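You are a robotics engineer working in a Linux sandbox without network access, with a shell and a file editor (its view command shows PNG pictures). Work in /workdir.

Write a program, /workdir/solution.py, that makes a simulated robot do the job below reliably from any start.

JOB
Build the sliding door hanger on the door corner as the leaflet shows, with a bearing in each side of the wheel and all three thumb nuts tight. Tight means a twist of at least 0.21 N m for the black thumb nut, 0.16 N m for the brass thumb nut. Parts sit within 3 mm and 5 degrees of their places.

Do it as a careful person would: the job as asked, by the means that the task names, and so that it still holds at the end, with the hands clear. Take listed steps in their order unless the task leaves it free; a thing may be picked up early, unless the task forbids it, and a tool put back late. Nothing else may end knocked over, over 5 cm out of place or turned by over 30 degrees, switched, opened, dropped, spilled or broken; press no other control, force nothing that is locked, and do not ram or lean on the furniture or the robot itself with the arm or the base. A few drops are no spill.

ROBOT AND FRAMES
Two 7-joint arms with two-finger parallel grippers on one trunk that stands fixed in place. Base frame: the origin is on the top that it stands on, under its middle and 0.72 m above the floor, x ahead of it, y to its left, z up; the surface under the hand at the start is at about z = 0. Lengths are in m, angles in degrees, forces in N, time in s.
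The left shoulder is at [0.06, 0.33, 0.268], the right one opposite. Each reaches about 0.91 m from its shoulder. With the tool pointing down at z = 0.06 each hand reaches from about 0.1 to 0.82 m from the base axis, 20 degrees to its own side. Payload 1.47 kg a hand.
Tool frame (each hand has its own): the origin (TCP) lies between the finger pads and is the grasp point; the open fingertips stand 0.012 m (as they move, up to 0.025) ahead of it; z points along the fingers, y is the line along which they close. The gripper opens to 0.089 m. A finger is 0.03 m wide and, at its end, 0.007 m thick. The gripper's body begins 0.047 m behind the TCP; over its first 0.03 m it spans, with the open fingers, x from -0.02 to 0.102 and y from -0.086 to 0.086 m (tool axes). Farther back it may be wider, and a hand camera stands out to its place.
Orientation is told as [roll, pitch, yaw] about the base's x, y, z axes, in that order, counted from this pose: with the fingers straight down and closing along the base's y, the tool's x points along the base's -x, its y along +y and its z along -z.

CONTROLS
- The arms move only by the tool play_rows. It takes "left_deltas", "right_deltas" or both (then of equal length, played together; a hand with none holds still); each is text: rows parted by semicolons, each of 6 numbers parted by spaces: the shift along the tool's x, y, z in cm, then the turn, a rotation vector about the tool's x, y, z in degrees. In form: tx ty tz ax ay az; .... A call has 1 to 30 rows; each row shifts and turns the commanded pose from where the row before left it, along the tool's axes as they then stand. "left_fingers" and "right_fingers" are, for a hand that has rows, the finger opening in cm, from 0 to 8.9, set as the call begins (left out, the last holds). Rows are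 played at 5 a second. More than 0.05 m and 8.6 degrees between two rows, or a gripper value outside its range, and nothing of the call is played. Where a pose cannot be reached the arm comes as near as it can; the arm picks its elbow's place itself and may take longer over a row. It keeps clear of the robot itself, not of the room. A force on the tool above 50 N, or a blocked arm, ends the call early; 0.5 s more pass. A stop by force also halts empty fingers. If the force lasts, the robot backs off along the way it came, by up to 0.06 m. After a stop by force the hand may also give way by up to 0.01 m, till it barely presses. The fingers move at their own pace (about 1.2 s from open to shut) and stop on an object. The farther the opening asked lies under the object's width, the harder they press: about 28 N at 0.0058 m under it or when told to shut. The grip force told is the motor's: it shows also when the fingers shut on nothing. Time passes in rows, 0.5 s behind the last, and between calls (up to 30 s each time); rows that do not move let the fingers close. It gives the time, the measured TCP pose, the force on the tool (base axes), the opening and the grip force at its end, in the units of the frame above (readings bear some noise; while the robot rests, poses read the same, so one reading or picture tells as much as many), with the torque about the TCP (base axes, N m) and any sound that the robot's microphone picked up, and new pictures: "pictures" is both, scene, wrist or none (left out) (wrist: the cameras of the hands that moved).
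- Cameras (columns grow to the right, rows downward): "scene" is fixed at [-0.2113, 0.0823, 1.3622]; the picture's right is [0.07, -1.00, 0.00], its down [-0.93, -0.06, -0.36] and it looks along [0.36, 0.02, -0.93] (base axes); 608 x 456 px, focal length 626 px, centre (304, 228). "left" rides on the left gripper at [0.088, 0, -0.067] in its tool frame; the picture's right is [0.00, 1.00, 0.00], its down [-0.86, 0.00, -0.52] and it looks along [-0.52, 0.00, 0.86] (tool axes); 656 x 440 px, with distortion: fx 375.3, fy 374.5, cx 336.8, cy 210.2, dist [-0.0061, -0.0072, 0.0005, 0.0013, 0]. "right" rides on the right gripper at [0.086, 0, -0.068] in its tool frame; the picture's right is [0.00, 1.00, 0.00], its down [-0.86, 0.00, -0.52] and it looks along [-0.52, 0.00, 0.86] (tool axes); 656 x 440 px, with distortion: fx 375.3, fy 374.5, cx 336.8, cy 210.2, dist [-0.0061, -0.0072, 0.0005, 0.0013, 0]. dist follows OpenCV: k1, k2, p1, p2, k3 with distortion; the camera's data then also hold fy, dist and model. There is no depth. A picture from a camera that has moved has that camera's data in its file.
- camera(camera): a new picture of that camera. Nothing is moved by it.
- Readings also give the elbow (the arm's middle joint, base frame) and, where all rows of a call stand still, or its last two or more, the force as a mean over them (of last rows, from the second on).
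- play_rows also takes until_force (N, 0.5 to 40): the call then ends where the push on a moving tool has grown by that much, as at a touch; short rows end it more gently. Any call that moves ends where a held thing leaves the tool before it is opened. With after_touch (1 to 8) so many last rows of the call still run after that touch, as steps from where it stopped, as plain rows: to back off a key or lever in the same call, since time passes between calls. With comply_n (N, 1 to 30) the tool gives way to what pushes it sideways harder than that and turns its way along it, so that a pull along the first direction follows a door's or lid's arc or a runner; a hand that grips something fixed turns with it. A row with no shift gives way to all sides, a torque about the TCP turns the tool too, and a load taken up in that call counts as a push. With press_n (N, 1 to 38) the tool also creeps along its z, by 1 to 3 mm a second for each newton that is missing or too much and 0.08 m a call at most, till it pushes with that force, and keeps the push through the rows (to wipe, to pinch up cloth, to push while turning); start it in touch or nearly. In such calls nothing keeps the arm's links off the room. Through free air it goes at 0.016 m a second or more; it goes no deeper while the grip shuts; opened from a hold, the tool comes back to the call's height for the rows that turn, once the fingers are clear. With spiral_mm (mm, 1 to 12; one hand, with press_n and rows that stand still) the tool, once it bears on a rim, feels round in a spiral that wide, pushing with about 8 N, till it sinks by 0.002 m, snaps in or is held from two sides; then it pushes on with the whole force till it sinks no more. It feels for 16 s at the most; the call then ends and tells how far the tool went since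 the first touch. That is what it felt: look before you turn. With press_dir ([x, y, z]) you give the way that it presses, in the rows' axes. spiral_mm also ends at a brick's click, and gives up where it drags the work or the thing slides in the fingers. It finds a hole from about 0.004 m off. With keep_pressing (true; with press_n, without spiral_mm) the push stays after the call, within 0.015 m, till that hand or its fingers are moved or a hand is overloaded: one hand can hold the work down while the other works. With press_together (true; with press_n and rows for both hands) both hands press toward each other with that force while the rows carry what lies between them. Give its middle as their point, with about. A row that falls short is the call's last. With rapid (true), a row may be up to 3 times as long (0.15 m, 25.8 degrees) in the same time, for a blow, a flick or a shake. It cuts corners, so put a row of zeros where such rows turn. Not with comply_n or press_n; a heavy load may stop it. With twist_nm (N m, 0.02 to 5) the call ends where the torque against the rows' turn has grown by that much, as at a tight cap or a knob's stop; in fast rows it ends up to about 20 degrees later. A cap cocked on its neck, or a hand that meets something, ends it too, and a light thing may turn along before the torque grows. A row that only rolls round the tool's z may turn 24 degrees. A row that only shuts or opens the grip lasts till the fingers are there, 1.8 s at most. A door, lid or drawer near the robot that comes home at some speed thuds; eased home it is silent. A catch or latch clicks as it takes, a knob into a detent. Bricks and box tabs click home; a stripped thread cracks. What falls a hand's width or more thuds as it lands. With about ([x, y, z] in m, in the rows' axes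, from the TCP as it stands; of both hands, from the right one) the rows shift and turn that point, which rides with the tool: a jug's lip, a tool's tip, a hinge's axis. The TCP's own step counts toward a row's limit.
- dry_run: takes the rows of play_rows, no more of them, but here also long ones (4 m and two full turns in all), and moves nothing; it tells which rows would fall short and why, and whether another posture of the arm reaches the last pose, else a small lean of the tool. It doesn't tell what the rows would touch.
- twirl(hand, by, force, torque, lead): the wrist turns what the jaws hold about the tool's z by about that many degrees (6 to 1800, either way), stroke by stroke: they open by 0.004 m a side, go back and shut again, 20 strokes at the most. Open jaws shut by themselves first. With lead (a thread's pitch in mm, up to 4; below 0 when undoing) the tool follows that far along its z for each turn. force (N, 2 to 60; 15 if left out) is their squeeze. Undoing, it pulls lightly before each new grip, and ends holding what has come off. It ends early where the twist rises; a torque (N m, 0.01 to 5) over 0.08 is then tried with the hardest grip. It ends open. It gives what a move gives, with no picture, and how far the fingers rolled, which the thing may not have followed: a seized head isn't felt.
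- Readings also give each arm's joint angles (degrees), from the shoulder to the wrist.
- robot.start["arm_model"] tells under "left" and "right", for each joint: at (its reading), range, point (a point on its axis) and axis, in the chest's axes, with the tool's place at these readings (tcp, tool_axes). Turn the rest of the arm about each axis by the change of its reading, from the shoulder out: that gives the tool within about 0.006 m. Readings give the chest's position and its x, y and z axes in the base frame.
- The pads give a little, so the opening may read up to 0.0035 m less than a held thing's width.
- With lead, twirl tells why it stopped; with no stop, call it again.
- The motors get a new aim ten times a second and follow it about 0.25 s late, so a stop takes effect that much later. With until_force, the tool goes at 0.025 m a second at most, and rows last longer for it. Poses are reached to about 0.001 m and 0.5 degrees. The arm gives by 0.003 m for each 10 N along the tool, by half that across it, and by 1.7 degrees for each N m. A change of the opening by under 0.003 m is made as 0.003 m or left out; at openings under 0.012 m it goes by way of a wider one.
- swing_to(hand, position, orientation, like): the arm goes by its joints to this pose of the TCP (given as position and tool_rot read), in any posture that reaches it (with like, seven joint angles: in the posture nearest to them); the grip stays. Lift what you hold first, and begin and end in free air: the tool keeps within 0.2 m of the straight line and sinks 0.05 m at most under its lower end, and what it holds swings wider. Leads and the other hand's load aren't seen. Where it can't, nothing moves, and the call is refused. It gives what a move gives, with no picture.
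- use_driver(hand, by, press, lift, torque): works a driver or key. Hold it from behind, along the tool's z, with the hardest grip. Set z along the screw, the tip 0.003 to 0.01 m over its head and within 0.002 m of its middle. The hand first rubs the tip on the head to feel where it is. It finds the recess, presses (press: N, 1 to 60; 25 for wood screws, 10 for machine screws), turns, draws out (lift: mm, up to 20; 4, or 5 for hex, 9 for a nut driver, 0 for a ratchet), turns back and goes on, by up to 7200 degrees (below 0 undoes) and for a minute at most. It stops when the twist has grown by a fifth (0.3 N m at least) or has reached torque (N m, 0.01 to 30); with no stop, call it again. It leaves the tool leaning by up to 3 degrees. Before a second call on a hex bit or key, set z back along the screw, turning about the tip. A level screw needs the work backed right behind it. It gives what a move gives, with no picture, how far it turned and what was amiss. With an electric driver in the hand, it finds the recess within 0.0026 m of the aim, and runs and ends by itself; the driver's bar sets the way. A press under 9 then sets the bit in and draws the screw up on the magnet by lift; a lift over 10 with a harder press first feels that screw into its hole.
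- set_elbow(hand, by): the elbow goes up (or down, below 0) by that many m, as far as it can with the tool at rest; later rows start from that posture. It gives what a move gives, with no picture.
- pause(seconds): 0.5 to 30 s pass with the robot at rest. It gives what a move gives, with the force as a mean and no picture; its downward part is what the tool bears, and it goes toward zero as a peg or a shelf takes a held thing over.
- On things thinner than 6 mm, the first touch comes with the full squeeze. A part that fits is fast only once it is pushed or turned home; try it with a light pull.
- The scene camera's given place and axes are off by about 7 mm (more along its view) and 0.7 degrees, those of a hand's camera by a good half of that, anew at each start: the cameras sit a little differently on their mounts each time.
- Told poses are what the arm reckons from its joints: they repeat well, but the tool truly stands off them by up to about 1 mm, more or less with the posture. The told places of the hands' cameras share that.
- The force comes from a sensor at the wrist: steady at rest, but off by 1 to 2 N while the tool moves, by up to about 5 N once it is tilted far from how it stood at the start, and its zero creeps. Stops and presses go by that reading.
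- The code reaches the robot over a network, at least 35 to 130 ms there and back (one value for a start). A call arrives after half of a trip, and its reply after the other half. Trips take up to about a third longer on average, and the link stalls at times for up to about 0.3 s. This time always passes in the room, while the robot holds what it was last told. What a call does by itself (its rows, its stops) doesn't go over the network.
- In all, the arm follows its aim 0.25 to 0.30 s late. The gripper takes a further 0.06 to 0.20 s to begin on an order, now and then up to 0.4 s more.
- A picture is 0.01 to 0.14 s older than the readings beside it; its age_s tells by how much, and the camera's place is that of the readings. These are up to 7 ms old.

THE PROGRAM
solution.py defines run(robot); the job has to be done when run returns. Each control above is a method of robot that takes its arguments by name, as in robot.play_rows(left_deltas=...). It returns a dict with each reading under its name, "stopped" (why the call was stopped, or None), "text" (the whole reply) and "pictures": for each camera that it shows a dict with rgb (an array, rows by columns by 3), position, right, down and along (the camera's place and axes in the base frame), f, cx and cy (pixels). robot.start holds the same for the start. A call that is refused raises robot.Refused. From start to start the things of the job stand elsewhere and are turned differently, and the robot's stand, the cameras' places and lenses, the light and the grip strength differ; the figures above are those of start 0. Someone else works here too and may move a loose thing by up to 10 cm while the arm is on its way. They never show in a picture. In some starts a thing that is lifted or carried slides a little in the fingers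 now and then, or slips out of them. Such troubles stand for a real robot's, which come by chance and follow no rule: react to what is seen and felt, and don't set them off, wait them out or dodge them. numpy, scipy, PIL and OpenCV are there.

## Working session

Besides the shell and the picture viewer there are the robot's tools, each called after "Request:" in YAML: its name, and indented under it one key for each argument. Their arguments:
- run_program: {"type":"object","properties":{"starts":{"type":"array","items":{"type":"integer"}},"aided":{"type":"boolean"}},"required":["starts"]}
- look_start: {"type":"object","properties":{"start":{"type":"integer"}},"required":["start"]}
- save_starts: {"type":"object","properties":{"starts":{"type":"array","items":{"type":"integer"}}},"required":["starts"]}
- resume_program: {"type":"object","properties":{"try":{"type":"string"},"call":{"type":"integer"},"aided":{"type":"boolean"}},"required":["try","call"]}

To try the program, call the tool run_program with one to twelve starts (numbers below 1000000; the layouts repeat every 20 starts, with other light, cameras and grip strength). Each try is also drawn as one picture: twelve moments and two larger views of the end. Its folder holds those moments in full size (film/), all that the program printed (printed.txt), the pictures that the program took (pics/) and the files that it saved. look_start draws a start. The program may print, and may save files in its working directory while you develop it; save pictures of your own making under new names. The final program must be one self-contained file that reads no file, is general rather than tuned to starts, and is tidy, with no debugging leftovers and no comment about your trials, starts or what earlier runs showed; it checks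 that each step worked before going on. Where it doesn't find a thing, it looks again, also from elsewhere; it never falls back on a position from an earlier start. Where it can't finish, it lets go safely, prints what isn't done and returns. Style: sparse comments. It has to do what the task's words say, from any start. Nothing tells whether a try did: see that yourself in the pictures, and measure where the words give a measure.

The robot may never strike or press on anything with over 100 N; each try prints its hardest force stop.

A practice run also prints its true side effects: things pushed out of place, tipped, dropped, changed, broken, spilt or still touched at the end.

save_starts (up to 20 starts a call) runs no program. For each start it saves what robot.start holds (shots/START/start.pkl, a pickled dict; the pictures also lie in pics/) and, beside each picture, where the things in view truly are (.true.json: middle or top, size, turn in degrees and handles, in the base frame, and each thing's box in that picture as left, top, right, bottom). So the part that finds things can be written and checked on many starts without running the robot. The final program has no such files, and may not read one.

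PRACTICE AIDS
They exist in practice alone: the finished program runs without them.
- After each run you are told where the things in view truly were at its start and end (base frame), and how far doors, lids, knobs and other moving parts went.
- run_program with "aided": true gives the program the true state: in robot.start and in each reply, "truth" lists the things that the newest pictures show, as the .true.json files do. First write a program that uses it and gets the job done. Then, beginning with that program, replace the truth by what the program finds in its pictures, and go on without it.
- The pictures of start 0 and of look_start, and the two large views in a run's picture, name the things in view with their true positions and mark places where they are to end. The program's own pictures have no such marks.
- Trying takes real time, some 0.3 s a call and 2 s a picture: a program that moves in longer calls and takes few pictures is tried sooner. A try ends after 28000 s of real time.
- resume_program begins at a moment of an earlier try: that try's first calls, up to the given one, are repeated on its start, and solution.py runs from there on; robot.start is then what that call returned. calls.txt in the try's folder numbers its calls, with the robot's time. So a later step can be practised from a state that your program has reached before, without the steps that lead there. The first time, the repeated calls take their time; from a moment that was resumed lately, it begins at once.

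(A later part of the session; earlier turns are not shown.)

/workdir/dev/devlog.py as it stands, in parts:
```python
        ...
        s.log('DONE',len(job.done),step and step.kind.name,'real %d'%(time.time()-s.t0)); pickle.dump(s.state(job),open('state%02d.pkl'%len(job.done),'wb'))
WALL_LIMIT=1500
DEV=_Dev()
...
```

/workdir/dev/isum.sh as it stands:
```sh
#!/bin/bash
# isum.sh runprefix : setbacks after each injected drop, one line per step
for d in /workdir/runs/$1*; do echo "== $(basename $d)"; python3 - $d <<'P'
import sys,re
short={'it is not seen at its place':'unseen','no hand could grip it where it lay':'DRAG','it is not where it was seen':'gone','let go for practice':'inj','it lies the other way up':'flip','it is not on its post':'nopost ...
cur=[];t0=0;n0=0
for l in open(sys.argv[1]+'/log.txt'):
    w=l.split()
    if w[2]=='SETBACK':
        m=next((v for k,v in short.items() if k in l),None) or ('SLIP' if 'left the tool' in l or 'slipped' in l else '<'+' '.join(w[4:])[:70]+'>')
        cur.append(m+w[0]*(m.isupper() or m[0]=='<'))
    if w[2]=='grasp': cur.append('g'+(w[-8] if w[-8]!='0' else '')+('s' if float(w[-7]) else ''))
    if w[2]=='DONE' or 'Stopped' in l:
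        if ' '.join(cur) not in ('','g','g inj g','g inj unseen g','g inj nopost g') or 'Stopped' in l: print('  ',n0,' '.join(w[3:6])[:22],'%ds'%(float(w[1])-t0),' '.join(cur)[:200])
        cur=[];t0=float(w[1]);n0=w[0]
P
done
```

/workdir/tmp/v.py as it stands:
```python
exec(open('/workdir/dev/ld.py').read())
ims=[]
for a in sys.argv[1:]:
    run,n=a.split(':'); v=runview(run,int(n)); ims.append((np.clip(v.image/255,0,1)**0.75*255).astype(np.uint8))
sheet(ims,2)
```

Request:
run_program:
  starts: [180,181,182,183,184,185,186,187,188,189]

```text
start 180: the program crashed; ended at 1028 s after 341 calls; force stops 0; side effects: none; picture: runs/033_start180/film.png
truly, at the start (base frame, m): axle bolt middle [0.165, -0.184, 0.03], turned -15.0 degrees; ball bearing middle [0.442, -0.113, 0.004], turned 141.0 degrees; ball bearing middle [0.102, 0.029, 0.004], turned 156.0 degrees; grooved wheel middle [0.212, -0.007, 0.011], turned -65.0 degrees; steel spacer middle [0.443, -0.228, 0.005], turned -43.0 degrees; hanger strap middle [0.238, 0.22, 0.021], turned -87.0 degrees; black washer middle [0.357, 0.483, 0.024], turned -83.0 degrees; black washer middle [0.364, 0.424, 0.024], turned -83.0 degrees; brass washer middle [0.372, 0.364, 0.024], turned -83.0 degrees; black thumb nut middle [0.565, 0.332, 0.006], turned -42.0 degrees; black thumb nut middle [0.543, 0.123, 0.006], turned 76.0 degrees; brass thumb nut middle [0.417, 0.397, 0.018], turned -73.0 degrees; leaflet middle [0.677, 0.063, 0.133], turned -90.0 degrees; washer board middle [0.404, 0.429, 0.014], turned -83.0 degrees; strap rest middle [0.238, 0.22, 0.009], turned -87.0 degrees
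truly, at the end (base frame, m): axle bolt middle [0.4, 0.025, 0.044], turned -34.0 degrees; grooved wheel middle [0.4, 0.025, 0.031], turned -130.0 degrees; hanger strap middle [0.401, 0.122, 0.056], turned -90.0 degrees; black washer middle [0.4, 0.14, 0.059], turned -113.0 degrees; brass washer middle [0.4, 0.025, 0.06], turned -101.0 degrees; black thumb nut middle [0.4, 0.14, 0.067], turned -70.0 degrees; black thumb nut middle [0.4, 0.22, 0.067], turned -120.0 degrees; brass thumb nut middle [0.4, 0.025, 0.07], turned 120.0 degrees; strap rest middle [0.238, 0.22, 0.009], turned -87.0 degrees; leaflet middle [0.677, 0.063, 0.133], turned -90.0 degrees; washer board middle [0.404, 0.429, 0.014], turned -83.0 degrees
Traceback (most recent call last):
  File "solution.py", line 1753, in run
    Job(robot).build()
    ~~~~~~~~~~~~~~~~^^
  File "solution.py", line 1744, in build
    self.assemble()
    ~~~~~~~~~~~~~^^
  File "solution.py", line 1727, in assemble
    self.attempt(step)
    ~~~~~~~~~~~~^^^^^^
  File "solution.py", line 1712, in attempt
    self.mount(step)
    ~~~~~~~~~~^^^^^^
  File "solution.py", line 1585, in mount
    self.tighten(step)
    ~~~~~~~~~~~~^^^^^^
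  File "solution.py", line 1628, in tighten
    stopped = arm.command("twirl", hand=arm.side, by=800, lead=step.pitch_mm, torque=0.08)
  File "solution.py", line 845, in command
    reply = getattr(self.robot, control)(**arguments)
  File "solution.py", line 95, in call
    if time.time()-dev.t1>WALL_LIMIT: dev.log('PRINT Stopped: wall limit'); raise KeyError('wall limit')
                                                                            ^^^^^^^^^^^^^^^^^^^^^^^^^^^^
KeyError: 'wall limit'

start 181: the program crashed; ended at 1067 s after 403 calls; force stops 0; side effects: none; picture: runs/033_start181/film.png
truly, at the start (base frame, m): axle bolt middle [0.193, -0.139, 0.03], turned 144.0 degrees; ball bearing middle [0.374, -0.34, 0.004], turned -151.0 degrees; ball bearing middle [0.337, -0.24, 0.004], turned -112.0 degrees; grooved wheel middle [0.473, -0.254, 0.011], turned -102.0 degrees; steel spacer middle [0.405, -0.252, 0.005], turned 67.0 degrees; hanger strap middle [0.217, 0.048, 0.021], turned -94.0 degrees; black washer middle [0.36, 0.39, 0.024], turned -90.0 degrees; black washer middle [0.36, 0.33, 0.024], turned -90.0 degrees; brass washer middle [0.36, 0.27, 0.024], turned -90.0 degrees; black thumb nut middle [0.228, 0.348, 0.006], turned 165.0 degrees; black thumb nut middle [0.554, 0.413, 0.006], turned 154.0 degrees; brass thumb nut middle [0.294, 0.19, 0.006], turned -159.0 degrees; washer board middle [0.4, 0.33, 0.014], turned -90.0 degrees; strap rest middle [0.217, 0.047, 0.009], turned -94.0 degrees; leaflet middle [0.673, 0.104, 0.133], turned -93.0 degrees
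truly, at the end (base frame, m): axle bolt middle [0.4, -0.075, 0.044], turned 86.0 degrees; ball bearing middle [0.4, -0.075, 0.038], turned -134.0 degrees; grooved wheel middle [0.401, -0.075, 0.031], turned -106.0 degrees; hanger strap middle [0.4, 0.023, 0.056], turned -90.0 degrees; black washer middle [0.401, 0.04, 0.059], turned -88.0 degrees; brass washer middle [0.4, -0.075, 0.06], turned -91.0 degrees; black thumb nut middle [0.4, 0.04, 0.067], turned 152.0 degrees; black thumb nut middle [0.4, 0.12, 0.067], turned 122.0 degrees; brass thumb nut middle [0.4, -0.075, 0.073], turned 109.0 degrees; strap rest middle [0.217, 0.047, 0.009], turned -94.0 degrees; leaflet middle [0.673, 0.104, 0.133], turned -93.0 degrees; washer board middle [0.4, 0.33, 0.014], turned -90.0 degrees
Traceback (most recent call last):
  File "solution.py", line 1753, in run
    Job(robot).build()
    ~~~~~~~~~~~~~~~~^^
  File "solution.py", line 1744, in build
    self.assemble()
    ~~~~~~~~~~~~~^^
  File "solution.py", line 1727, in assemble
    self.attempt(step)
    ~~~~~~~~~~~~^^^^^^
  File "solution.py", line 1712, in attempt
    self.mount(step)
    ~~~~~~~~~~^^^^^^
  File "solution.py", line 1585, in mount
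    self.tighten(step)
    ~~~~~~~~~~~~^^^^^^
  File "solution.py", line 1628, in tighten
    stopped = arm.command("twirl", hand=arm.side, by=800, lead=step.pitch_mm, torque=0.08)
  File "solution.py", line 845, in command
    reply = getattr(self.robot, control)(**arguments)
  File "solution.py", line 95, in call
    if time.time()-dev.t1>WALL_LIMIT: dev.log('PRINT Stopped: wall limit'); raise KeyError('wall limit')
                                                                            ^^^^^^^^^^^^^^^^^^^^^^^^^^^^
KeyError: 'wall limit'

start 182: the program crashed; ended at 1085 s after 520 calls; force stops 0; side effects: none; picture: runs/033_start182/film.png
truly, at the start (base frame, m): axle bolt middle [0.302, -0.16, 0.03], turned 146.0 degrees; ball bearing middle [0.331, -0.086, 0.004], turned 89.0 degrees; ball bearing middle [0.409, -0.238, 0.004], turned -163.0 degrees; grooved wheel middle [0.048, -0.166, 0.011], turned -153.0 degrees; hanger strap middle [0.128, 0.083, 0.021], turned -94.0 degrees; black washer middle [0.307, 0.52, 0.024], turned -93.0 degrees; black washer middle [0.304, 0.46, 0.024], turned -93.0 degrees; brass washer middle [0.301, 0.4, 0.024], turned -93.0 degrees; black thumb nut middle [0.431, 0.517, 0.012], turned 35.0 degrees; brass thumb nut middle [0.407, 0.375, 0.018], turned -58.0 degrees; washer board middle [0.344, 0.458, 0.014], turned -93.0 degrees; leaflet middle [0.59, 0.09, 0.133], turned -82.0 degrees; tape measure middle [0.63, 0.6, 0.033], turned -101.0 degrees; strap rest middle [0.128, 0.083, 0.009], turned -94.0 degrees
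truly, at the end (base frame, m): axle bolt middle [0.3, 0.025, 0.044], turned 90.0 degrees; ball bearing middle [0.3, 0.025, 0.038], turned 56.0 degrees; grooved wheel middle [0.3, 0.025, 0.031], turned 176.0 degrees; steel spacer middle [0.3, 0.025, 0.047], turned -95.0 degrees; hanger strap middle [0.3, 0.123, 0.056], turned -90.0 degrees; black washer middle [0.3, 0.22, 0.06], turned -138.0 degrees; brass washer middle [0.3, 0.025, 0.06], turned -120.0 degrees; black thumb nut middle [0.431, 0.517, 0.012], turned 35.0 degrees; black thumb nut middle [0.3, 0.14, 0.067], turned -28.0 degrees; brass thumb nut middle [0.407, 0.375, 0.018], turned -58.0 degrees; washer board middle [0.344, 0.458, 0.014], turned -93.0 degrees; tape measure middle [0.63, 0.6, 0.033], turned -101.0 degrees; spring clamp middle [0.652, -0.764, 0.012], turned -98.0 degrees; slat stand middle [0.33, -0.895, 0.012], turned 0.0 degrees; spring clamp middle [0.652, -0.338, 0.012], turned -83.0 degrees
Traceback (most recent call last):
  File "solution.py", line 1753, in run
    Job(robot).build()
    ~~~~~~~~~~~~~~~~^^
  File "solution.py", line 1744, in build
    self.assemble()
    ~~~~~~~~~~~~~^^
  File "solution.py", line 1727, in assemble
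    self.attempt(step)
    ~~~~~~~~~~~~^^^^^^
  File "solution.py", line 1709, in attempt
    self.pick(part, next(later for later in STEPS[len(self.done):] if later.kind is part.kind))
    ~~~~~~~~~^^^^^^^^^^^^^^^^^^^^^^^^^^^^^^^^^^^^^^^^^^^^^^^^^^^^^^^^^^^^^^^^^^^^^^^^^^^^^^^^^^
  File "solution.py", line 1446, in pick
    kind, grasp = part.kind, self.choose_grasp(part, step)
                             ~~~~~~~~~~~~~~~~~^^^^^^^^^^^^
  File "solution.py", line 1410, in choose_grasp
    self.engage(arm)
    ~~~~~~~~~~~^^^^^
  File "solution.py", line 1220, in engage
    self.park()
    ~~~~~~~~~^^
  File "solution.py", line 1214, in park
    arm.play(self.route(arm.parking, arm.opening) if self.wood is not None else arm.arc(arm.pose, arm.parking))
    ~~~~~~~~^^^^^^^^^^^^^^^^^^^^^^^^^^^^^^^^^^^^^^^^^^^^^^^^^^^^^^^^^^^^^^^^^^^^^^^^^^^^^^^^^^^^^^^^^^^^^^^^^^^
  File "solution.py", line 861, in play
    stopped = self.command("play_rows", **self.rows(poses[first:first + 30]), **options)
  File "solution.py", line 845, in command
    reply = getattr(self.robot, control)(**arguments)
  File "solution.py", line 95, in call
    if time.time()-dev.t1>WALL_LIMIT: dev.log('PRINT Stopped: wall limit'); raise KeyError('wall limit')
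                                                                            ^^^^^^^^^^^^^^^^^^^^^^^^^^^^
KeyError: 'wall limit'

start 183: the program crashed; ended at 1045 s after 371 calls; force stops 0; side effects: none; picture: runs/033_start183/film.png
truly, at the start (base frame, m): axle bolt middle [0.335, -0.267, 0.03], turned 98.0 degrees; ball bearing middle [0.137, -0.007, 0.004], turned -78.0 degrees; ball bearing middle [0.491, -0.248, 0.004], turned -68.0 degrees; grooved wheel middle [0.158, -0.166, 0.011], turned 93.0 degrees; steel spacer middle [0.4, -0.414, 0.005], turned 89.0 degrees; hanger strap middle [0.271, -0.064, 0.021], turned -81.0 degrees; black washer middle [0.355, 0.369, 0.024], turned -85.0 degrees; black washer middle [0.361, 0.31, 0.024], turned -85.0 degrees; brass washer middle [0.366, 0.25, 0.024], turned -85.0 degrees; black thumb nut middle [0.18, 0.284, 0.006], turned -131.0 degrees; black thumb nut middle [0.596, 0.229, 0.006], turned 142.0 degrees; brass thumb nut middle [0.365, 0.46, 0.006], turned 43.0 degrees; strap rest middle [0.271, -0.065, 0.009], turned -81.0 degrees; washer board middle [0.4, 0.313, 0.014], turned -85.0 degrees; leaflet middle [0.679, -0.083, 0.133], turned -101.0 degrees
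truly, at the end (base frame, m): axle bolt middle [0.4, -0.075, 0.044], turned 86.0 degrees; ball bearing middle [0.4, -0.075, 0.038], turned -7.0 degrees; grooved wheel middle [0.401, -0.075, 0.031], turned 164.0 degrees; hanger strap middle [0.401, 0.022, 0.056], turned -90.0 degrees; black washer middle [0.4, 0.04, 0.059], turned -100.0 degrees; brass washer middle [0.4, -0.075, 0.06], turned -84.0 degrees; black thumb nut middle [0.4, 0.04, 0.067], turned -144.0 degrees; black thumb nut middle [0.4, 0.12, 0.067], turned 128.0 degrees; brass thumb nut middle [0.4, -0.075, 0.073], turned -73.0 degrees; strap rest middle [0.271, -0.065, 0.009], turned -81.0 degrees; leaflet middle [0.679, -0.083, 0.133], turned -101.0 degrees; washer board middle [0.4, 0.313, 0.014], turned -85.0 degrees
Traceback (most recent call last):
  File "solution.py", line 1753, in run
    Job(robot).build()
    ~~~~~~~~~~~~~~~~^^
  File "solution.py", line 1744, in build
    self.assemble()
    ~~~~~~~~~~~~~^^
  File "solution.py", line 1727, in assemble
    self.attempt(step)
    ~~~~~~~~~~~~^^^^^^
  File "solution.py", line 1712, in attempt
    self.mount(step)
    ~~~~~~~~~~^^^^^^
  File "solution.py", line 1585, in mount
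    self.tighten(step)
    ~~~~~~~~~~~~^^^^^^
  File "solution.py", line 1628, in tighten
    stopped = arm.command("twirl", hand=arm.side, by=800, lead=step.pitch_mm, torque=0.08)
  File "solution.py", line 845, in command
    reply = getattr(self.robot, control)(**arguments)
  File "solution.py", line 95, in call
    if time.time()-dev.t1>WALL_LIMIT: dev.log('PRINT Stopped: wall limit'); raise KeyError('wall limit')
                                                                            ^^^^^^^^^^^^^^^^^^^^^^^^^^^^
KeyError: 'wall limit'

start 184: the program crashed; ended at 1069 s after 434 calls; force stops 0; side effects: hg nut2 is still touched; picture: runs/033_start184/film.png
truly, at the start (base frame, m): axle bolt middle [0.279, -0.452, 0.03], turned -23.0 degrees; ball bearing middle [0.57, 0.049, 0.004], turned 121.0 degrees; ball bearing middle [0.43, -0.223, 0.004], turned -73.0 degrees; grooved wheel middle [0.238, -0.111, 0.011], turned 66.0 degrees; steel spacer middle [0.374, -0.368, 0.005], turned 77.0 degrees; hanger strap middle [0.219, 0.078, 0.021], turned -58.0 degrees; black washer middle [0.363, 0.411, 0.024], turned -93.0 degrees; black washer middle [0.36, 0.351, 0.024], turned -93.0 degrees; brass washer middle [0.357, 0.291, 0.024], turned -93.0 degrees; black thumb nut middle [0.295, 0.475, 0.006], turned 166.0 degrees; black thumb nut middle [0.186, 0.337, 0.006], turned -22.0 degrees; brass thumb nut middle [0.26, 0.289, 0.006], turned 9.0 degrees; washer board middle [0.4, 0.349, 0.014], turned -93.0 degrees; leaflet middle [0.712, 0.083, 0.133], turned -88.0 degrees; strap rest middle [0.219, 0.077, 0.009], turned -58.0 degrees
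truly, at the end (base frame, m): axle bolt middle [0.4, -0.075, 0.044], turned 30.0 degrees; grooved wheel middle [0.401, -0.075, 0.031], turned 20.0 degrees; hanger strap middle [0.401, 0.023, 0.056], turned -90.0 degrees; black washer middle [0.4, 0.041, 0.059], turned -110.0 degrees; black washer middle [0.4, 0.12, 0.059], turned -94.0 degrees; brass washer middle [0.4, -0.075, 0.06], turned -92.0 degrees; black thumb nut middle [0.4, 0.12, 0.067], turned 121.0 degrees; black thumb nut middle [0.4, 0.04, 0.067], turned -59.0 degrees; brass thumb nut middle [0.401, -0.075, 0.082], turned -50.0 degrees; strap rest middle [0.219, 0.077, 0.009], turned -58.0 degrees; washer board middle [0.4, 0.349, 0.014], turned -93.0 degrees; leaflet middle [0.712, 0.083, 0.133], turned -88.0 degrees
Traceback (most recent call last):
  File "solution.py", line 1753, in run
    Job(robot).build()
    ~~~~~~~~~~~~~~~~^^
  File "solution.py", line 1744, in build
    self.assemble()
    ~~~~~~~~~~~~~^^
  File "solution.py", line 1727, in assemble
    self.attempt(step)
    ~~~~~~~~~~~~^^^^^^
  File "solution.py", line 1712, in attempt
    self.mount(step)
    ~~~~~~~~~~^^^^^^
  File "solution.py", line 1571, in mount
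    arm.move(aim(step.entry + 0.003), 0.001)
    ~~~~~~~~^^^^^^^^^^^^^^^^^^^^^^^^^^^^^^^^
  File "solution.py", line 928, in move
    self.follow(self.line(self.pose, target, step))
    ~~~~~~~~~~~^^^^^^^^^^^^^^^^^^^^^^^^^^^^^^^^^^^^
  File "solution.py", line 920, in follow
    stopped = self.play(poses + poses[-1:], opening)
  File "solution.py", line 861, in play
    stopped = self.command("play_rows", **self.rows(poses[first:first + 30]), **options)
  File "solution.py", line 845, in command
    reply = getattr(self.robot, control)(**arguments)
  File "solution.py", line 95, in call
    if time.time()-dev.t1>WALL_LIMIT: dev.log('PRINT Stopped: wall limit'); raise KeyError('wall limit')
                                                                            ^^^^^^^^^^^^^^^^^^^^^^^^^^^^
KeyError: 'wall limit'

start 185: the program crashed; ended at 1009 s after 316 calls; force stops 0; side effects: none; picture: runs/033_start185/film.png
truly, at the start (base frame, m): axle bolt middle [0.252, -0.309, 0.03], turned -132.0 degrees; ball bearing middle [0.492, -0.422, 0.004], turned -16.0 degrees; ball bearing middle [0.352, -0.566, 0.004], turned -123.0 degrees; grooved wheel middle [0.531, -0.287, 0.011], turned 33.0 degrees; steel spacer middle [0.394, -0.293, 0.005], turned 62.0 degrees; hanger strap middle [0.231, -0.055, 0.021], turned -97.0 degrees; black washer middle [0.377, 0.287, 0.024], turned -87.0 degrees; black washer middle [0.379, 0.227, 0.024], turned -87.0 degrees; brass washer middle [0.382, 0.167, 0.024], turned -87.0 degrees; black thumb nut middle [0.3, 0.263, 0.006], turned -98.0 degrees; black thumb nut middle [0.563, 0.095, 0.006], turned 49.0 degrees; brass thumb nut middle [0.41, 0.405, 0.006], turned -23.0 degrees; washer board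 middle [0.419, 0.228, 0.014], turned -87.0 degrees; strap rest middle [0.231, -0.056, 0.009], turned -97.0 degrees; leaflet middle [0.703, -0.038, 0.133], turned -87.0 degrees
truly, at the end (base frame, m): axle bolt middle [0.4, -0.175, 0.044], turned -91.0 degrees; ball bearing middle [0.4, -0.175, 0.038], turned -6.0 degrees; grooved wheel middle [0.4, -0.175, 0.031], turned 62.0 degrees; hanger strap middle [0.4, -0.077, 0.056], turned -90.0 degrees; black washer middle [0.4, -0.06, 0.059], turned -85.0 degrees; brass washer middle [0.4, -0.175, 0.06], turned -57.0 degrees; black thumb nut middle [0.4, -0.06, 0.067], turned -96.0 degrees; black thumb nut middle [0.4, 0.02, 0.067], turned -176.0 degrees; brass thumb nut middle [0.4, -0.175, 0.067], turned -26.0 degrees; strap rest middle [0.231, -0.056, 0.009], turned -97.0 degrees; leaflet middle [0.703, -0.038, 0.133], turned -87.0 degrees; washer board middle [0.419, 0.228, 0.014], turned -87.0 degrees; spring clamp middle [0.752, -0.538, 0.012], turned -83.0 degrees
Traceback (most recent call last):
  File "solution.py", line 1753, in run
    Job(robot).build()
    ~~~~~~~~~~~~~~~~^^
  File "solution.py", line 1744, in build
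    self.assemble()
    ~~~~~~~~~~~~~^^
  File "solution.py", line 1727, in assemble
    self.attempt(step)
    ~~~~~~~~~~~~^^^^^^
  File "solution.py", line 1712, in attempt
    self.mount(step)
    ~~~~~~~~~~^^^^^^
  File "solution.py", line 1585, in mount
    self.tighten(step)
    ~~~~~~~~~~~~^^^^^^
  File "solution.py", line 1628, in tighten
    stopped = arm.command("twirl", hand=arm.side, by=800, lead=step.pitch_mm, torque=0.08)
  File "solution.py", line 845, in command
    reply = getattr(self.robot, control)(**arguments)
  File "solution.py", line 95, in call
    if time.time()-dev.t1>WALL_LIMIT: dev.log('PRINT Stopped: wall limit'); raise KeyError('wall limit')
                                                                            ^^^^^^^^^^^^^^^^^^^^^^^^^^^^
KeyError: 'wall limit'

start 186: the program crashed; ended at 1066 s after 454 calls; force stops 0; side effects: none; picture: runs/033_start186/film.png
truly, at the start (base frame, m): axle bolt middle [0.357, -0.344, 0.03], turned 40.0 degrees; ball bearing middle [0.412, -0.347, 0.004], turned 128.0 degrees; ball bearing middle [0.278, -0.302, 0.004], turned -120.0 degrees; grooved wheel middle [0.356, -0.278, 0.011], turned 179.0 degrees; steel spacer middle [0.463, -0.379, 0.005], turned 73.0 degrees; hanger strap middle [0.164, -0.066, 0.021], turned -67.0 degrees; black washer middle [0.243, 0.378, 0.024], turned -107.0 degrees; black washer middle [0.226, 0.32, 0.024], turned -107.0 degrees; brass washer middle [0.208, 0.263, 0.024], turned -107.0 degrees; black thumb nut middle [0.185, 0.164, 0.006], turned -67.0 degrees; black thumb nut middle [0.529, 0.279, 0.006], turned 111.0 degrees; brass thumb nut middle [0.386, 0.167, 0.006], turned -106.0 degrees; leaflet middle [0.653, -0.122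, 0.133], turned -93.0 degrees; washer board middle [0.264, 0.309, 0.014], turned -107.0 degrees; strap rest middle [0.165, -0.067, 0.009], turned -67.0 degrees
truly, at the end (base frame, m): axle bolt middle [0.35, -0.125, 0.044], turned 30.0 degrees; ball bearing middle [0.35, -0.125, 0.038], turned -107.0 degrees; grooved wheel middle [0.35, -0.125, 0.031], turned 179.0 degrees; hanger strap middle [0.35, -0.027, 0.056], turned -90.0 degrees; black washer middle [0.349, 0.07, 0.06], turned -145.0 degrees; black washer middle [0.351, -0.01, 0.059], turned -105.0 degrees; brass washer middle [0.351, -0.124, 0.06], turned -77.0 degrees; black thumb nut middle [0.35, -0.01, 0.067], turned 94.0 degrees; black thumb nut middle [0.35, 0.07, 0.072], turned 44.0 degrees; brass thumb nut middle [0.386, 0.167, 0.006], turned -106.0 degrees; strap rest middle [0.165, -0.067, 0.009], turned -67.0 degrees; washer board middle [0.264, 0.309, 0.014], turned -107.0 degrees; leaflet middle [0.653, -0.122, 0.133], turned -93.0 degrees; spring clamp middle [0.702, -0.488, 0.012], turned -83.0 degrees
Traceback (most recent call last):
  File "solution.py", line 1753, in run
    Job(robot).build()
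    ~~~~~~~~~~~~~~~~^^
  File "solution.py", line 1744, in build
    self.assemble()
    ~~~~~~~~~~~~~^^
  File "solution.py", line 1727, in assemble
    self.attempt(step)
    ~~~~~~~~~~~~^^^^^^
  File "solution.py", line 1712, in attempt
    self.mount(step)
    ~~~~~~~~~~^^^^^^
  File "solution.py", line 1585, in mount
    self.tighten(step)
    ~~~~~~~~~~~~^^^^^^
  File "solution.py", line 1628, in tighten
    stopped = arm.command("twirl", hand=arm.side, by=800, lead=step.pitch_mm, torque=0.08)
  File "solution.py", line 845, in command
    reply = getattr(self.robot, control)(**arguments)
  File "solution.py", line 95, in call
    if time.time()-dev.t1>WALL_LIMIT: dev.log('PRINT Stopped: wall limit'); raise KeyError('wall limit')
                                                                            ^^^^^^^^^^^^^^^^^^^^^^^^^^^^
KeyError: 'wall limit'

start 187: the program crashed; ended at 1047 s after 354 calls; force stops 0; side effects: none; picture: runs/033_start187/film.png
truly, at the start (base frame, m): axle bolt middle [0.168, -0.209, 0.03], turned -109.0 degrees; ball bearing middle [0.522, -0.106, 0.004], turned 12.0 degrees; ball bearing middle [0.173, 0.102, 0.004], turned 77.0 degrees; grooved wheel middle [0.414, -0.13, 0.011], turned -163.0 degrees; steel spacer middle [0.246, 0.005, 0.005], turned -55.0 degrees; hanger strap middle [0.251, 0.164, 0.021], turned -83.0 degrees; black washer middle [0.376, 0.494, 0.024], turned -91.0 degrees; black washer middle [0.375, 0.434, 0.024], turned -91.0 degrees; brass washer middle [0.374, 0.374, 0.024], turned -91.0 degrees; black thumb nut middle [0.556, 0.334, 0.006], turned 149.0 degrees; black thumb nut middle [0.508, 0.602, 0.006], turned 2.0 degrees; brass thumb nut middle [0.236, 0.393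, 0.006], turned -16.0 degrees; washer board middle [0.415, 0.434, 0.014], turned -91.0 degrees; strap rest middle [0.251, 0.164, 0.009], turned -83.0 degrees; leaflet middle [0.711, 0.171, 0.133], turned -93.0 degrees
truly, at the end (base frame, m): axle bolt middle [0.4, 0.025, 0.044], turned -154.0 degrees; grooved wheel middle [0.4, 0.025, 0.031], turned 162.0 degrees; hanger strap middle [0.4, 0.122, 0.056], turned -90.0 degrees; black washer middle [0.4, 0.14, 0.059], turned -116.0 degrees; brass washer middle [0.4, 0.025, 0.06], turned -106.0 degrees; black thumb nut middle [0.4, 0.14, 0.067], turned -40.0 degrees; brass thumb nut middle [0.4, 0.025, 0.07], turned 173.0 degrees; strap rest middle [0.251, 0.164, 0.009], turned -83.0 degrees; leaflet middle [0.711, 0.171, 0.133], turned -93.0 degrees; washer board middle [0.415, 0.434, 0.014], turned -91.0 degrees
Traceback (most recent call last):
  File "solution.py", line 1753, in run
    Job(robot).build()
    ~~~~~~~~~~~~~~~~^^
  File "solution.py", line 1744, in build
    self.assemble()
    ~~~~~~~~~~~~~^^
  File "solution.py", line 1727, in assemble
    self.attempt(step)
    ~~~~~~~~~~~~^^^^^^
  File "solution.py", line 1712, in attempt
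    self.mount(step)
    ~~~~~~~~~~^^^^^^
  File "solution.py", line 1585, in mount
    self.tighten(step)
    ~~~~~~~~~~~~^^^^^^
  File "solution.py", line 1628, in tighten
    stopped = arm.command("twirl", hand=arm.side, by=800, lead=step.pitch_mm, torque=0.08)
  File "solution.py", line 845, in command
    reply = getattr(self.robot, control)(**arguments)
  File "solution.py", line 95, in call
    if time.time()-dev.t1>WALL_LIMIT: dev.log('PRINT Stopped: wall limit'); raise KeyError('wall limit')
                                                                            ^^^^^^^^^^^^^^^^^^^^^^^^^^^^
KeyError: 'wall limit'

start 188: the program crashed; ended at 1114 s after 430 calls; force stops 0; side effects: none; picture: runs/033_start188/film.png
truly, at the start (base frame, m): axle bolt middle [0.438, -0.205, 0.03], turned -63.0 degrees; ball bearing middle [0.344, -0.267, 0.004], turned -174.0 degrees; ball bearing middle [0.339, -0.455, 0.004], turned 43.0 degrees; grooved wheel middle [0.197, -0.281, 0.011], turned 94.0 degrees; steel spacer middle [0.294, -0.213, 0.005], turned -3.0 degrees; hanger strap middle [0.221, -0.008, 0.021], turned -74.0 degrees; black washer middle [0.36, 0.39, 0.024], turned -90.0 degrees; black washer middle [0.36, 0.33, 0.024], turned -90.0 degrees; brass washer middle [0.36, 0.27, 0.024], turned -90.0 degrees; black thumb nut middle [0.276, 0.209, 0.006], turned 45.0 degrees; black thumb nut middle [0.333, 0.466, 0.006], turned -46.0 degrees; brass thumb nut middle [0.191, 0.232, 0.006], turned 56.0 degrees; strap rest middle [0.221, -0.008, 0.009], turned -74.0 degrees; washer board middle [0.4, 0.33, 0.014], turned -90.0 degrees; leaflet middle [0.684, 0.145, 0.133], turned -79.0 degrees
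truly, at the end (base frame, m): axle bolt middle [0.4, -0.075, 0.044], turned -94.0 degrees; grooved wheel middle [0.4, -0.075, 0.031], turned 84.0 degrees; hanger strap middle [0.4, 0.023, 0.056], turned -89.0 degrees; black washer middle [0.401, 0.04, 0.059], turned -90.0 degrees; brass washer middle [0.4, -0.075, 0.06], turned -85.0 degrees; black thumb nut middle [0.4, 0.12, 0.067], turned 28.0 degrees; black thumb nut middle [0.4, 0.04, 0.067], turned -88.0 degrees; brass thumb nut middle [0.4, -0.075, 0.073], turned -15.0 degrees; strap rest middle [0.221, -0.008, 0.009], turned -74.0 degrees; leaflet middle [0.684, 0.145, 0.133], turned -79.0 degrees; washer board middle [0.4, 0.33, 0.014], turned -90.0 degrees
Traceback (most recent call last):
  File "solution.py", line 1753, in run
    Job(robot).build()
    ~~~~~~~~~~~~~~~~^^
  File "solution.py", line 1744, in build
    self.assemble()
    ~~~~~~~~~~~~~^^
  File "solution.py", line 1727, in assemble
    self.attempt(step)
    ~~~~~~~~~~~~^^^^^^
  File "solution.py", line 1712, in attempt
    self.mount(step)
    ~~~~~~~~~~^^^^^^
  File "solution.py", line 1585, in mount
    self.tighten(step)
    ~~~~~~~~~~~~^^^^^^
  File "solution.py", line 1628, in tighten
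    stopped = arm.command("twirl", hand=arm.side, by=800, lead=step.pitch_mm, torque=0.08)
  File "solution.py", line 845, in command
    reply = getattr(self.robot, control)(**arguments)
  File "solution.py", line 95, in call
    if time.time()-dev.t1>WALL_LIMIT: dev.log('PRINT Stopped: wall limit'); raise KeyError('wall limit')
                                                                            ^^^^^^^^^^^^^^^^^^^^^^^^^^^^
KeyError: 'wall limit'

start 189: the program crashed; ended at 1069 s after 413 calls; force stops 0; side effects: hg nut2 is still touched; picture: runs/033_start189/film.png
truly, at the start (base frame, m): axle bolt middle [0.099, -0.22, 0.03], turned -177.0 degrees; ball bearing middle [0.508, -0.11, 0.004], turned 70.0 degrees; ball bearing middle [0.366, -0.274, 0.004], turned -5.0 degrees; grooved wheel middle [0.316, -0.393, 0.011], turned -106.0 degrees; steel spacer middle [0.49, -0.277, 0.005], turned -30.0 degrees; hanger strap middle [0.213, -0.064, 0.021], turned -83.0 degrees; black washer middle [0.298, 0.331, 0.024], turned -88.0 degrees; black washer middle [0.3, 0.271, 0.024], turned -88.0 degrees; brass washer middle [0.302, 0.211, 0.024], turned -88.0 degrees; black thumb nut middle [0.166, 0.143, 0.006], turned -172.0 degrees; black thumb nut middle [0.154, 0.349, 0.006], turned -23.0 degrees; brass thumb nut middle [0.486, 0.307, 0.006], turned 75.0 degrees; leaflet middle [0.651, 0.002, 0.133], turned -91.0 degrees; washer board middle [0.34, 0.272, 0.014], turned -88.0 degrees; strap rest middle [0.213, -0.064, 0.009], turned -83.0 degrees
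truly, at the end (base frame, m): axle bolt middle [0.35, -0.125, 0.044], turned 150.0 degrees; ball bearing middle [0.35, -0.124, 0.038], turned -5.0 degrees; grooved wheel middle [0.351, -0.124, 0.031], turned -91.0 degrees; hanger strap middle [0.35, -0.027, 0.056], turned -90.0 degrees; black washer middle [0.35, -0.01, 0.059], turned -88.0 degrees; brass washer middle [0.351, -0.125, 0.06], turned -58.0 degrees; black thumb nut middle [0.35, -0.01, 0.067], turned 100.0 degrees; black thumb nut middle [0.35, 0.07, 0.067], turned -53.0 degrees; brass thumb nut middle [0.486, 0.307, 0.006], turned 75.0 degrees; washer board middle [0.34, 0.272, 0.014], turned -88.0 degrees; leaflet middle [0.651, 0.002, 0.133], turned -91.0 degrees; spring clamp middle [0.702, -0.488, 0.012], turned -83.0 degrees
Traceback (most recent call last):
  File "solution.py", line 1753, in run
    Job(robot).build()
    ~~~~~~~~~~~~~~~~^^
  File "solution.py", line 1744, in build
    self.assemble()
    ~~~~~~~~~~~~~^^
  File "solution.py", line 1727, in assemble
    self.attempt(step)
    ~~~~~~~~~~~~^^^^^^
  File "solution.py", line 1709, in attempt
    self.pick(part, next(later for later in STEPS[len(self.done):] if later.kind is part.kind))
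    ~~~~~~~~~^^^^^^^^^^^^^^^^^^^^^^^^^^^^^^^^^^^^^^^^^^^^^^^^^^^^^^^^^^^^^^^^^^^^^^^^^^^^^^^^^^
  File "solution.py", line 1468, in pick
    arm.set_fingers(2 * kind.radius - 0.008)
    ~~~~~~~~~~~~~~~^^^^^^^^^^^^^^^^^^^^^^^^^
  File "solution.py", line 867, in set_fingers
    return self.play([self.pose] * 2, opening)
           ~~~~~~~~~^^^^^^^^^^^^^^^^^^^^^^^^^^
  File "solution.py", line 861, in play
    stopped = self.command("play_rows", **self.rows(poses[first:first + 30]), **options)
  File "solution.py", line 845, in command
    reply = getattr(self.robot, control)(**arguments)
  File "solution.py", line 95, in call
    if time.time()-dev.t1>WALL_LIMIT: dev.log('PRINT Stopped: wall limit'); raise KeyError('wall limit')
                                                                            ^^^^^^^^^^^^^^^^^^^^^^^^^^^^
KeyError: 'wall limit'
```

```bash
cd /workdir; dev/isum.sh 033
```

```text
== 033_start180
   69 1 axle bolt 60s g230s g230
   102 2 bearing real 53s g210 gone g210
   133 3 wheel real 38s g240
   153 4 bearing real 35s g220
   173 5 spacer real 31s g190
   192 6 strap real 39s g93.3s
   212 7 brass washer 33s g190
   230 8 black washer 31s g210
   248 9 black washer 29s g200
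   267 10 black thumb 201s g190
   322 Stopped: wall limit 143s g190
== 033_start181
   69 1 axle bolt 54s g240
   90 2 bearing real 58s g180 gone g140
   121 3 wheel real 38s g190
   142 4 bearing real 34s g200
   162 5 spacer real 31s g190
   181 6 strap real 34s g265.6
   202 7 brass washer 39s g170
   222 8 black washer 37s g180
   243 9 black washer 42s g190
   269 10 black thumb 259s g190s SLIP279 g190s g210
   330 11 black thumb 241s g190
   388 Stopped: wall limit 79s g190
== 033_start182
   69 1 axle bolt 187s g210 SLIP78 g328.2s g230 SLIP134 g230
   159 2 bearing real 91s g190 SLIP168 g190 SLIP184 g190
   210 3 wheel real 74s g240s g240
   248 4 bearing real 33s g220
   268 5 spacer real 34s g250
   289 6 strap real 60s g266.5 SLIP298 g266.3
   323 7 brass washer 37s g200
   343 8 black washer 31s g210
   362 9 black washer 41s g220
   388 10 black thumb 282s g240s g200
   473 Stopped: wall limit 95s 
== 033_start183
   68 1 axle bolt 31s g190
   85 2 bearing real 37s g300
   104 3 wheel real 47s g100
   127 4 bearing real 37s g100
   149 5 spacer real 37s g170
   171 6 strap real 31s g279.0
   190 7 brass washer 38s g170
   212 8 black washer 41s g190
   238 9 black washer 40s g180
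   265 10 black thumb 266s g160s g130
   319 11 black thumb 244s g170
   355 Stopped: wall limit 81s g200
== 033_start184
   68 1 axle bolt 41s g150
   87 2 bearing real 32s g200
   106 3 wheel real 39s g230
   129 4 bearing real 158s g40 NOCLOSE140 g30 NOCLOSE156 g30 NOCLOSE172 g30 SLIP189 g30
   218 5 spacer real 39s g170
   239 6 strap real 33s g301.8
   258 7 brass washer 36s g170
   278 8 black washer 34s g190
   297 9 black washer 28s g180
   315 10 black thumb 228s g180s g130
   363 11 black thumb 204s g210
   396 Stopped: wall limit 81s g250 SLIP408 g250
== 033_start185
   68 1 axle bolt 44s g110
   90 2 bearing real 41s g140
   111 3 wheel real 36s g150
   131 4 bearing real 34s g170
   151 5 spacer real 31s g190
   170 6 strap real 30s g262.7
   188 7 brass washer 37s g150
   208 8 black washer 32s g170
   226 9 black washer 31s g160
   245 10 black thumb 193s g160
   271 11 black thumb 197s g30
   297 Stopped: wall limit 186s g190
== 033_start186
   68 1 axle bolt 53s g180
   89 2 bearing real 150s g110 SLIP103 unseen g180
   165 3 wheel real 39s g190
   186 4 bearing real 99s DRAG191 g SLIP207 g
   234 5 spacer real 33s g150
   253 6 strap real 33s g292.5
   271 7 brass washer 70s g160s g160
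   309 8 black washer 70s g180s g180
   351 9 black washer 66s g190s g210
   390 10 black thumb 248s g260 SLIP403 g
   437 Stopped: wall limit 83s g170
== 033_start187
   69 1 axle bolt 73s g230s g230
   104 2 bearing real 36s g260
   123 3 wheel real 37s g210
   143 4 bearing real 34s g210
   163 5 spacer real 35s g240
   184 6 strap real 39s g97.5
   204 7 brass washer 34s g190
   222 8 black washer 38s g200
   245 9 black washer 32s g210
   263 10 black thumb 197s g210
   290 11 black thumb 208s g240
   320 Stopped: wall limit 163s g200s g210
== 033_start188
   68 1 axle bolt 53s g200
   90 2 bearing real 33s g190
   109 3 wheel real 63s g200s g190
   145 4 bearing real 36s g160
   166 5 spacer real 31s g210
   185 6 strap real 32s g286.4
   204 7 brass washer 39s g170
   225 8 black washer 31s g180
   243 9 black washer 30s g190
   261 10 black thumb 195s g210
   287 11 black thumb 284s g150 gone g160s g140 SLIP327 g150
   365 Stopped: wall limit 170s g140s SLIP375 g140s g140 SLIP408 g140
== 033_start189
   68 1 axle bolt 78s g250s g180
   104 2 bearing real 40s g340
   123 3 wheel real 38s g170
   143 4 bearing real 34s g190
   163 5 spacer real 32s g180
   182 6 strap real 34s g276.5
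   201 7 brass washer 39s g150
   221 8 black washer 42s g180
   245 9 black washer 32s g170
   264 10 black thumb 225s DRAG271 g260
   307 11 black thumb 342s g190s g200
   405 Stopped: wall limit 13s g180
```

```bash
cd /workdir; sed -i 's/WALL_LIMIT=1500/WALL_LIMIT=1e9/' dev/devlog.py; sed -i "s/raise KeyError('wall limit')/dev.t1=1e18; raise Unfinished('wall limit')/" dev/devlog.py
echo 184; awk '$1>=130 && $1<=141' runs/033_start184/log.txt | cut -c1-210; echo 182; awk '$1>=473' runs/033_start182/log.txt | grep -v " cmd" | cut -c1-200 | head -12;  echo 186; awk '$1>=186 && $1<=200' runs/033_start186/log.txt | cut -c1-250 | head -12; echo 189;  awk '$1>=264 && $1<=272' runs/033_start189/log.txt | cut -c1-200 | head
```

```text
184
130 229  cmd r play_rows {'right_deltas': 2} [0.3997 -0.0751 0.1352] [-0.2, 0.4, -175.2] F [-0.1, -0.6, -0.3] o 0.0656 0.0000 j [27, -1, 10, 135, 0, 46, 32]  
131 234  cmd r play_rows {'right_deltas': 16} [0.3879 -0.5598 0.2501] [0.0, 0.0, 145.0] F [-0.1, -0.4, -0.1] o 0.0656 0.1000 j [-8, -15, -25, 128, -7, 66, 6]  
132 235  cmd r swing_to {'position': 1, 'orientation': 1, 'like': 1} [0.3871 -0.5591 0.2502] [0.0, 0.0, 145.1] F [-0.4, -0.6, -0.1] o 0.0656 0.1000 j [-34, -14, -1, 128, 0, 66, 0]  
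133 235 dry left [0.5687 0.0493 0.0376] [0.0000 0.0000 68.9] every row is in reach
133 235 grasp bearing [0.5687 0.0493 0.0045] left 40 0 0.0000 0.0400 cost 26.2 [0, 0]
134 243  cmd l play_rows {'left_deltas': 27, 'left_fingers': 4.0} [0.5695 0.0494 0.1211] [-0.1, 0.2, 40.0] F [-0.3, 0.0, 0.2] o 0.0396 0.0000 j [4, 31, 30, 98, -18, 56, -100]  
135 243 confirm bearing v135 score 0.85 moved [0.9, -0.1, 0.1] tilt 0.0 
136 244  cmd l play_rows {'left_deltas': 4} [0.5694 0.0496 0.0574] [0.0, -0.2, 40.0] F [-0.2, 0.0, 0.2] o 0.0396 0.1000 j [6, 36, 27, 100, -21, 49, -97]  
137 244 confirm bearing v137 score 0.75 moved [0.5, -0.2, 0.3] tilt 0.0 
138 246  cmd l play_rows {'left_deltas': 6} [0.5703 0.0489 0.0408] [0.0, -0.2, 40.0] F [-0.4, -0.1, 0.3] o 0.0396 0.0000 j [6, 38, 26, 100, -22, 47, -97]  
139 248  cmd l play_rows {'left_deltas': 8, 'until_force': 4} [0.5702 0.0491 0.0301] [0.0, -0.2, 40.0] F [-0.2, -0.1, 0.3] o 0.0396 0.2000 j [6, 40, 26, 100, -23, 46, -96]  
140 250  cmd l play_rows {'left_deltas': 2, 'left_fingers': 1.7999999999999998} [0.5704 0.0489 0.0326] [-0.2, -0.1, 40.1] F [-0.9, 0.5, 4.0] o 0.0176 0.0000 j [6, 39, 26, 100, -23, 46, -96]  
140 250 PRINT bearing: the fingers did not close on it
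140 250 SETBACK bearing the fingers did not close on it
141 252  cmd l play_rows {'left_deltas': 5} [0.5700 0.0486 0.1329] [0.0, -0.1, 40.1] F [-0.4, 0.0, 0.1] o 0.0180 0.1000 j [4, 30, 30, 97, -17, 58, -100]  
182
473 990 seated black thumb nut v473 score 0.47 moved [-0.5, 0.2, -0.5] tilt 0.0 
473 990 DONE 10 black thumb nut real 1403
519 1056 stock [('brass thumb nut', [0.408, 0.375, 0.018], 0, 0.7), ('black thumb nut', [0.43, 0.517, 0.012], 43, 0.55)]
520 1085 PRINT Stopped: wall limit
186
186 364 seated wheel v186 score 0.57 moved [0.7, 0.2, -0.4] tilt 0.0 
186 364 DONE 3 wheel real 533
187 365  cmd r play_rows {'right_deltas': 2} [0.3514 -0.1235 0.1346] [0.1, 0.0, -170.0] F [0.8, -0.2, 0.3] o 0.0672 0.1000 j [5, -16, 31, 148, 11, 46, 17]  
188 365 dry right [0.2502 -0.2135 0.0514] [0.0000 0.0000 133.5] every row is in reach
189 370  cmd r play_rows {'right_deltas': 9, 'right_fingers': 0.0} [0.2676 -0.1671 0.0596] [0.1, 0.1, 165.2] F [0.7, -0.4, -0.3] o 0.0000 21.6 j [9, -24, 36, 169, 25, 34, 36]  
190 373  cmd r play_rows {'right_deltas': 30, 'until_force': 3} [0.2686 -0.1667 0.0503] [0.1, 0.1, 165.1] F [0.3, -0.5, 0.3] o 0.0000 21.3 j [8, -21, 37, 169, 25, 30, 36] STOP stopped in row 12 (right hand): the force on the tool changed by as much a
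191 377  cmd r play_rows {'right_deltas': 17, 'press_n': 7} [0.2527 -0.2106 0.0246] [-0.3, 0.1, 165.2] F [-1.7, 4.8, 10.0] o 0.0000 21.1 j [10, -21, 32, 177, 29, 23, 28]  
191 377 PRINT bearing: no hand could grip it where it lay
191 377 SETBACK bearing no hand could grip it where it lay
192 378  cmd r play_rows {'right_deltas': 5} [0.2504 -0.2140 0.1306] [0.1, 0.1, 165.1] F [0.3, -0.2, 0.2] o 0.0000 21.4 j [10, -51, 24, 171, 22, 59, 30]  
193 383  cmd r play_rows {'right_deltas': 11, 'right_fingers': 8.9} [0.2501 -0.2134 0.2497] [0.3, 0.2, 111.3] F [0.8, 0.0, -0.1] o 0.0887 0.0000 j [-6, -60, 26, 153, 22, 86, 74]  
195 385  cmd r play_rows {'right_deltas': 6} [0.2502 -0.2135 0.2497] [0.0, 0.5, -148.5] F [0.7, -0.9, 0.2] o 0.0887 0.1000 j [23, -54, 6, 155, 5, 79, -6]  
189
264 489 seated black washer v264 score 0.50 moved [-0.2, 0.1, -0.0] tilt 0.0 
264 489 DONE 9 black washer real 732
265 489 dry left [0.1576 0.3506 0.0375] [0.0000 -30.0 178.1] left hand would fall short: row 19 (row 19: the arm would meet the robot's body; short by 0.004 m and 0.0 degr
266 489 dry left [0.1574 0.3513 0.0375] [0.0000 -30.0 187.7] left hand would fall short: row 18 (row 18: the arm would meet the robot's body; short by 0.004 m and 0.0 degr
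267 489 dry left [0.1576 0.3499 0.0375] [0.0000 -30.0 168.5] left hand would fall short: row 16 (row 16: the arm would meet the robot's body; short by 0.024 m and 0.0 degr
268 489 dry left [0.1571 0.3519 0.0375] [0.0000 -30.0 197.3] left hand would fall short: row 18 (row 18: the arm would meet the robot's body; short by 0.023 m and 0.0 degr
269 489 dry left [0.1576 0.3492 0.0375] [0.0000 -30.0 158.8] left hand would fall short: row 16, 17 (row 16: the arm would meet the robot's body; short by 0.008 m and 0.0 
270 489 dry left [0.1578 0.3534 0.0375] [0.0000 -34.0 206.6] left hand would fall short: row 18, 19 (row 18: the arm would meet the robot's body; short by 0.026 m and 0.0 
271 489 dry left [0.1567 0.3525 0.0375] [0.0000 -30.0 206.9] left hand would fall short: row 18, 19 (row 18: the arm would meet the robot's body; short by 0.008 m and 0.0 
271 489 PRINT black thumb nut: no hand could grip it where it lay
```

```bash
cd /workdir; echo 184; awk '$1>=150 && $1<=208' runs/033_start184/log.txt | grep -E "until_force|1.79999|confirm" | cut -c1-190 | head -16; echo 189;  awk '$1>=271 && $1<=400' runs/033_start189/log.txt | grep -v " cmd" | cut -c1-170 | head -30; python tmp/v.py 033_start184:137 033_start186:194 && echo ok
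```

```text
184
151 270 confirm bearing v151 score 0.82 moved [0.5, 0.1, 0.2] tilt 0.0 
153 272 confirm bearing v153 score 0.73 moved [0.2, -0.3, 0.4] tilt 0.0 
155 276  cmd l play_rows {'left_deltas': 7, 'until_force': 4} [0.5733 0.0454 0.0289] [-0.1, -0.1, 30.0] F [-0.1, 0.0, 0.2] o 0.0400 0.1000 j [1, 42, 33, 98, -30, 48, -102]  
156 277  cmd l play_rows {'left_deltas': 2, 'left_fingers': 1.7999999999999998} [0.5740 0.0449 0.0328] [-0.1, -0.1, 30.0] F [-0.4, 0.3, 0.8] o 0.0180 0.2000 j [1, 42, 33, 98, -30, 49, -102] 
167 297 confirm bearing v167 score 0.84 moved [0.5, 0.1, 0.2] tilt 0.0 
169 299 confirm bearing v169 score 0.75 moved [0.1, -0.0, 0.3] tilt 0.0 
171 303  cmd l play_rows {'left_deltas': 8, 'until_force': 4} [0.5736 0.0445 0.0295] [-0.1, 0.2, 30.1] F [-0.2, 0.0, 0.1] o 0.0404 0.0000 j [-3, 45, 38, 98, -34, 50, -100]  
172 305  cmd l play_rows {'left_deltas': 2, 'left_fingers': 1.7999999999999998} [0.5745 0.0439 0.0327] [-0.2, 0.1, 30.4] F [-0.3, 0.3, 3.9] o 0.0184 0.1000 j [-3, 45, 38, 97, -34, 50, -100] 
183 325 confirm bearing v183 score 0.82 moved [0.6, 0.0, 0.2] tilt 0.0 
185 326 confirm bearing v185 score 0.73 moved [0.3, 0.0, 0.4] tilt 0.0 
187 330  cmd l play_rows {'left_deltas': 7, 'until_force': 4} [0.5752 0.0442 0.0301] [-0.1, -0.2, 29.9] F [-0.5, 0.2, 0.2] o 0.0400 0.0000 j [-6, 47, 42, 97, -39, 52, -98]  
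188 332  cmd l play_rows {'left_deltas': 2, 'left_fingers': 1.7999999999999998} [0.5753 0.0439 0.0308] [-0.2, -0.2, 29.9] F [-0.8, 0.7, 2.6] o 0.0248 15.6 j [-6, 47, 42, 97, -39, 52, -98]  
200 354 confirm bearing v200 score 0.81 moved [0.7, 0.0, 0.2] tilt 0.0 
202 355 confirm bearing v202 score 0.69 moved [1.4, 0.5, 0.5] tilt 0.0 
204 359  cmd l play_rows {'left_deltas': 7, 'until_force': 4} [0.5779 0.0414 0.0292] [0.1, -0.1, 30.0] F [-0.5, 0.0, 0.4] o 0.0396 0.0000 j [-8, 50, 47, 95, -43, 55, -95]  
205 361  cmd l play_rows {'left_deltas': 2, 'left_fingers': 1.7999999999999998} [0.5779 0.0415 0.0292] [0.1, -0.1, 30.5] F [-0.4, 0.0, 0.4] o 0.0252 21.6 j [-8, 50, 47, 95, -43, 55, -95]  
189
271 489 dry left [0.1567 0.3525 0.0375] [0.0000 -30.0 206.9] left hand would fall short: row 18, 19 (row 18: the arm would meet the robot's body; short by 0.008 m and 0.0
271 489 PRINT black thumb nut: no hand could grip it where it lay
271 489 SETBACK black thumb nut no hand could grip it where it lay
274 497 dry right [0.1658 0.1433 0.0370] [0.0000 0.0000 182.6] every row is in reach
274 497 grasp black thumb nut [0.1658 0.1433 0.0060] right 260 0 0.0000 0.0420 cost 38.8 [0, 0]
276 504 confirm black thumb nut v276 score 0.73 moved [1.2, -0.0, 0.1] tilt 0.0 
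278 506 confirm black thumb nut v278 score 0.74 moved [-0.2, -0.2, 0.1] tilt 0.0 
283 515 held black thumb nut v283 score 0.71 moved [-0.5, 0.0, -0.0] tilt 0.2 
285 519 held black thumb nut v285 score 0.70 moved [-0.1, -0.0, -0.0] tilt 0.2 
287 524 entry black thumb nut 0 under 0.0007 off [0.0005 -0.0001]
288 526 entry black thumb nut 0 under 0.0002 off [0.0005 -0.0005]
291 530 entry black thumb nut 1 under -0.0001 off [-0.0003 -0.0005]
292 532 entry black thumb nut 1 under -0.0002 off [-0.0003 -0.0005]
295 537 entry black thumb nut 2 under -0.0045 off [0.0002 -0.0006]
296 589 twirl black thumb nut off [-0.0003 -0.0002 0.0038] None
298 650 twirl black thumb nut off [-0.0007 -0.0013 0.0020] None
300 701 twirl black thumb nut off [-0.0005 -0.0010 0.0001] the twist at the wrist rose to the torque asked for
303 709 twist black thumb nut 0.3100 True 214.1 stopped in row 12 (right hand): the torque grew by the amount asked; the commanded pose is now the measured one
307 714 seated black thumb nut v307 score 0.40 moved [-0.2, -0.1, -0.8] tilt 0.0 
307 714 DONE 10 black thumb nut real 1044
354 789 stock [('black thumb nut', [0.154, 0.35, 0.006], 0, 0.78), ('brass thumb nut', [0.486, 0.307, 0.007], 0, 0.78)]
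355 789 dry left [0.1578 0.3505 0.0375] [0.0000 -30.0 178.2] every row is in reach
355 789 grasp black thumb nut [0.1539 0.3498 0.0061] left 190 -30 0.0000 0.0420 cost 131.7 [0, 0]
357 823 confirm black thumb nut v357 score 0.78 moved [0.2, -0.4, -0.1] tilt 0.0 
359 825 confirm black thumb nut v359 score 0.72 moved [-0.4, 0.0, 0.0] tilt 0.0 
365 839 held black thumb nut v365 score 0.64 moved [-0.8, 0.0, -0.0] tilt 0.2 
367 841 dry left [0.3506 0.4584 0.1158] [0.0000 -30.0 176.2] every row is in reach
372 852 dry left [0.3006 0.4400 0.0370] [0.0000 0.0000 175.4] every row is in reach
372 852 grasp black thumb nut [0.3006 0.4400 0.0060] left 200 0 0.0000 0.0420 cost 7.5 [0, 0]
374 855 confirm black thumb nut v374 score 0.74 moved [-0.0, 0.6, -0.0] tilt 0.0 
ok
```

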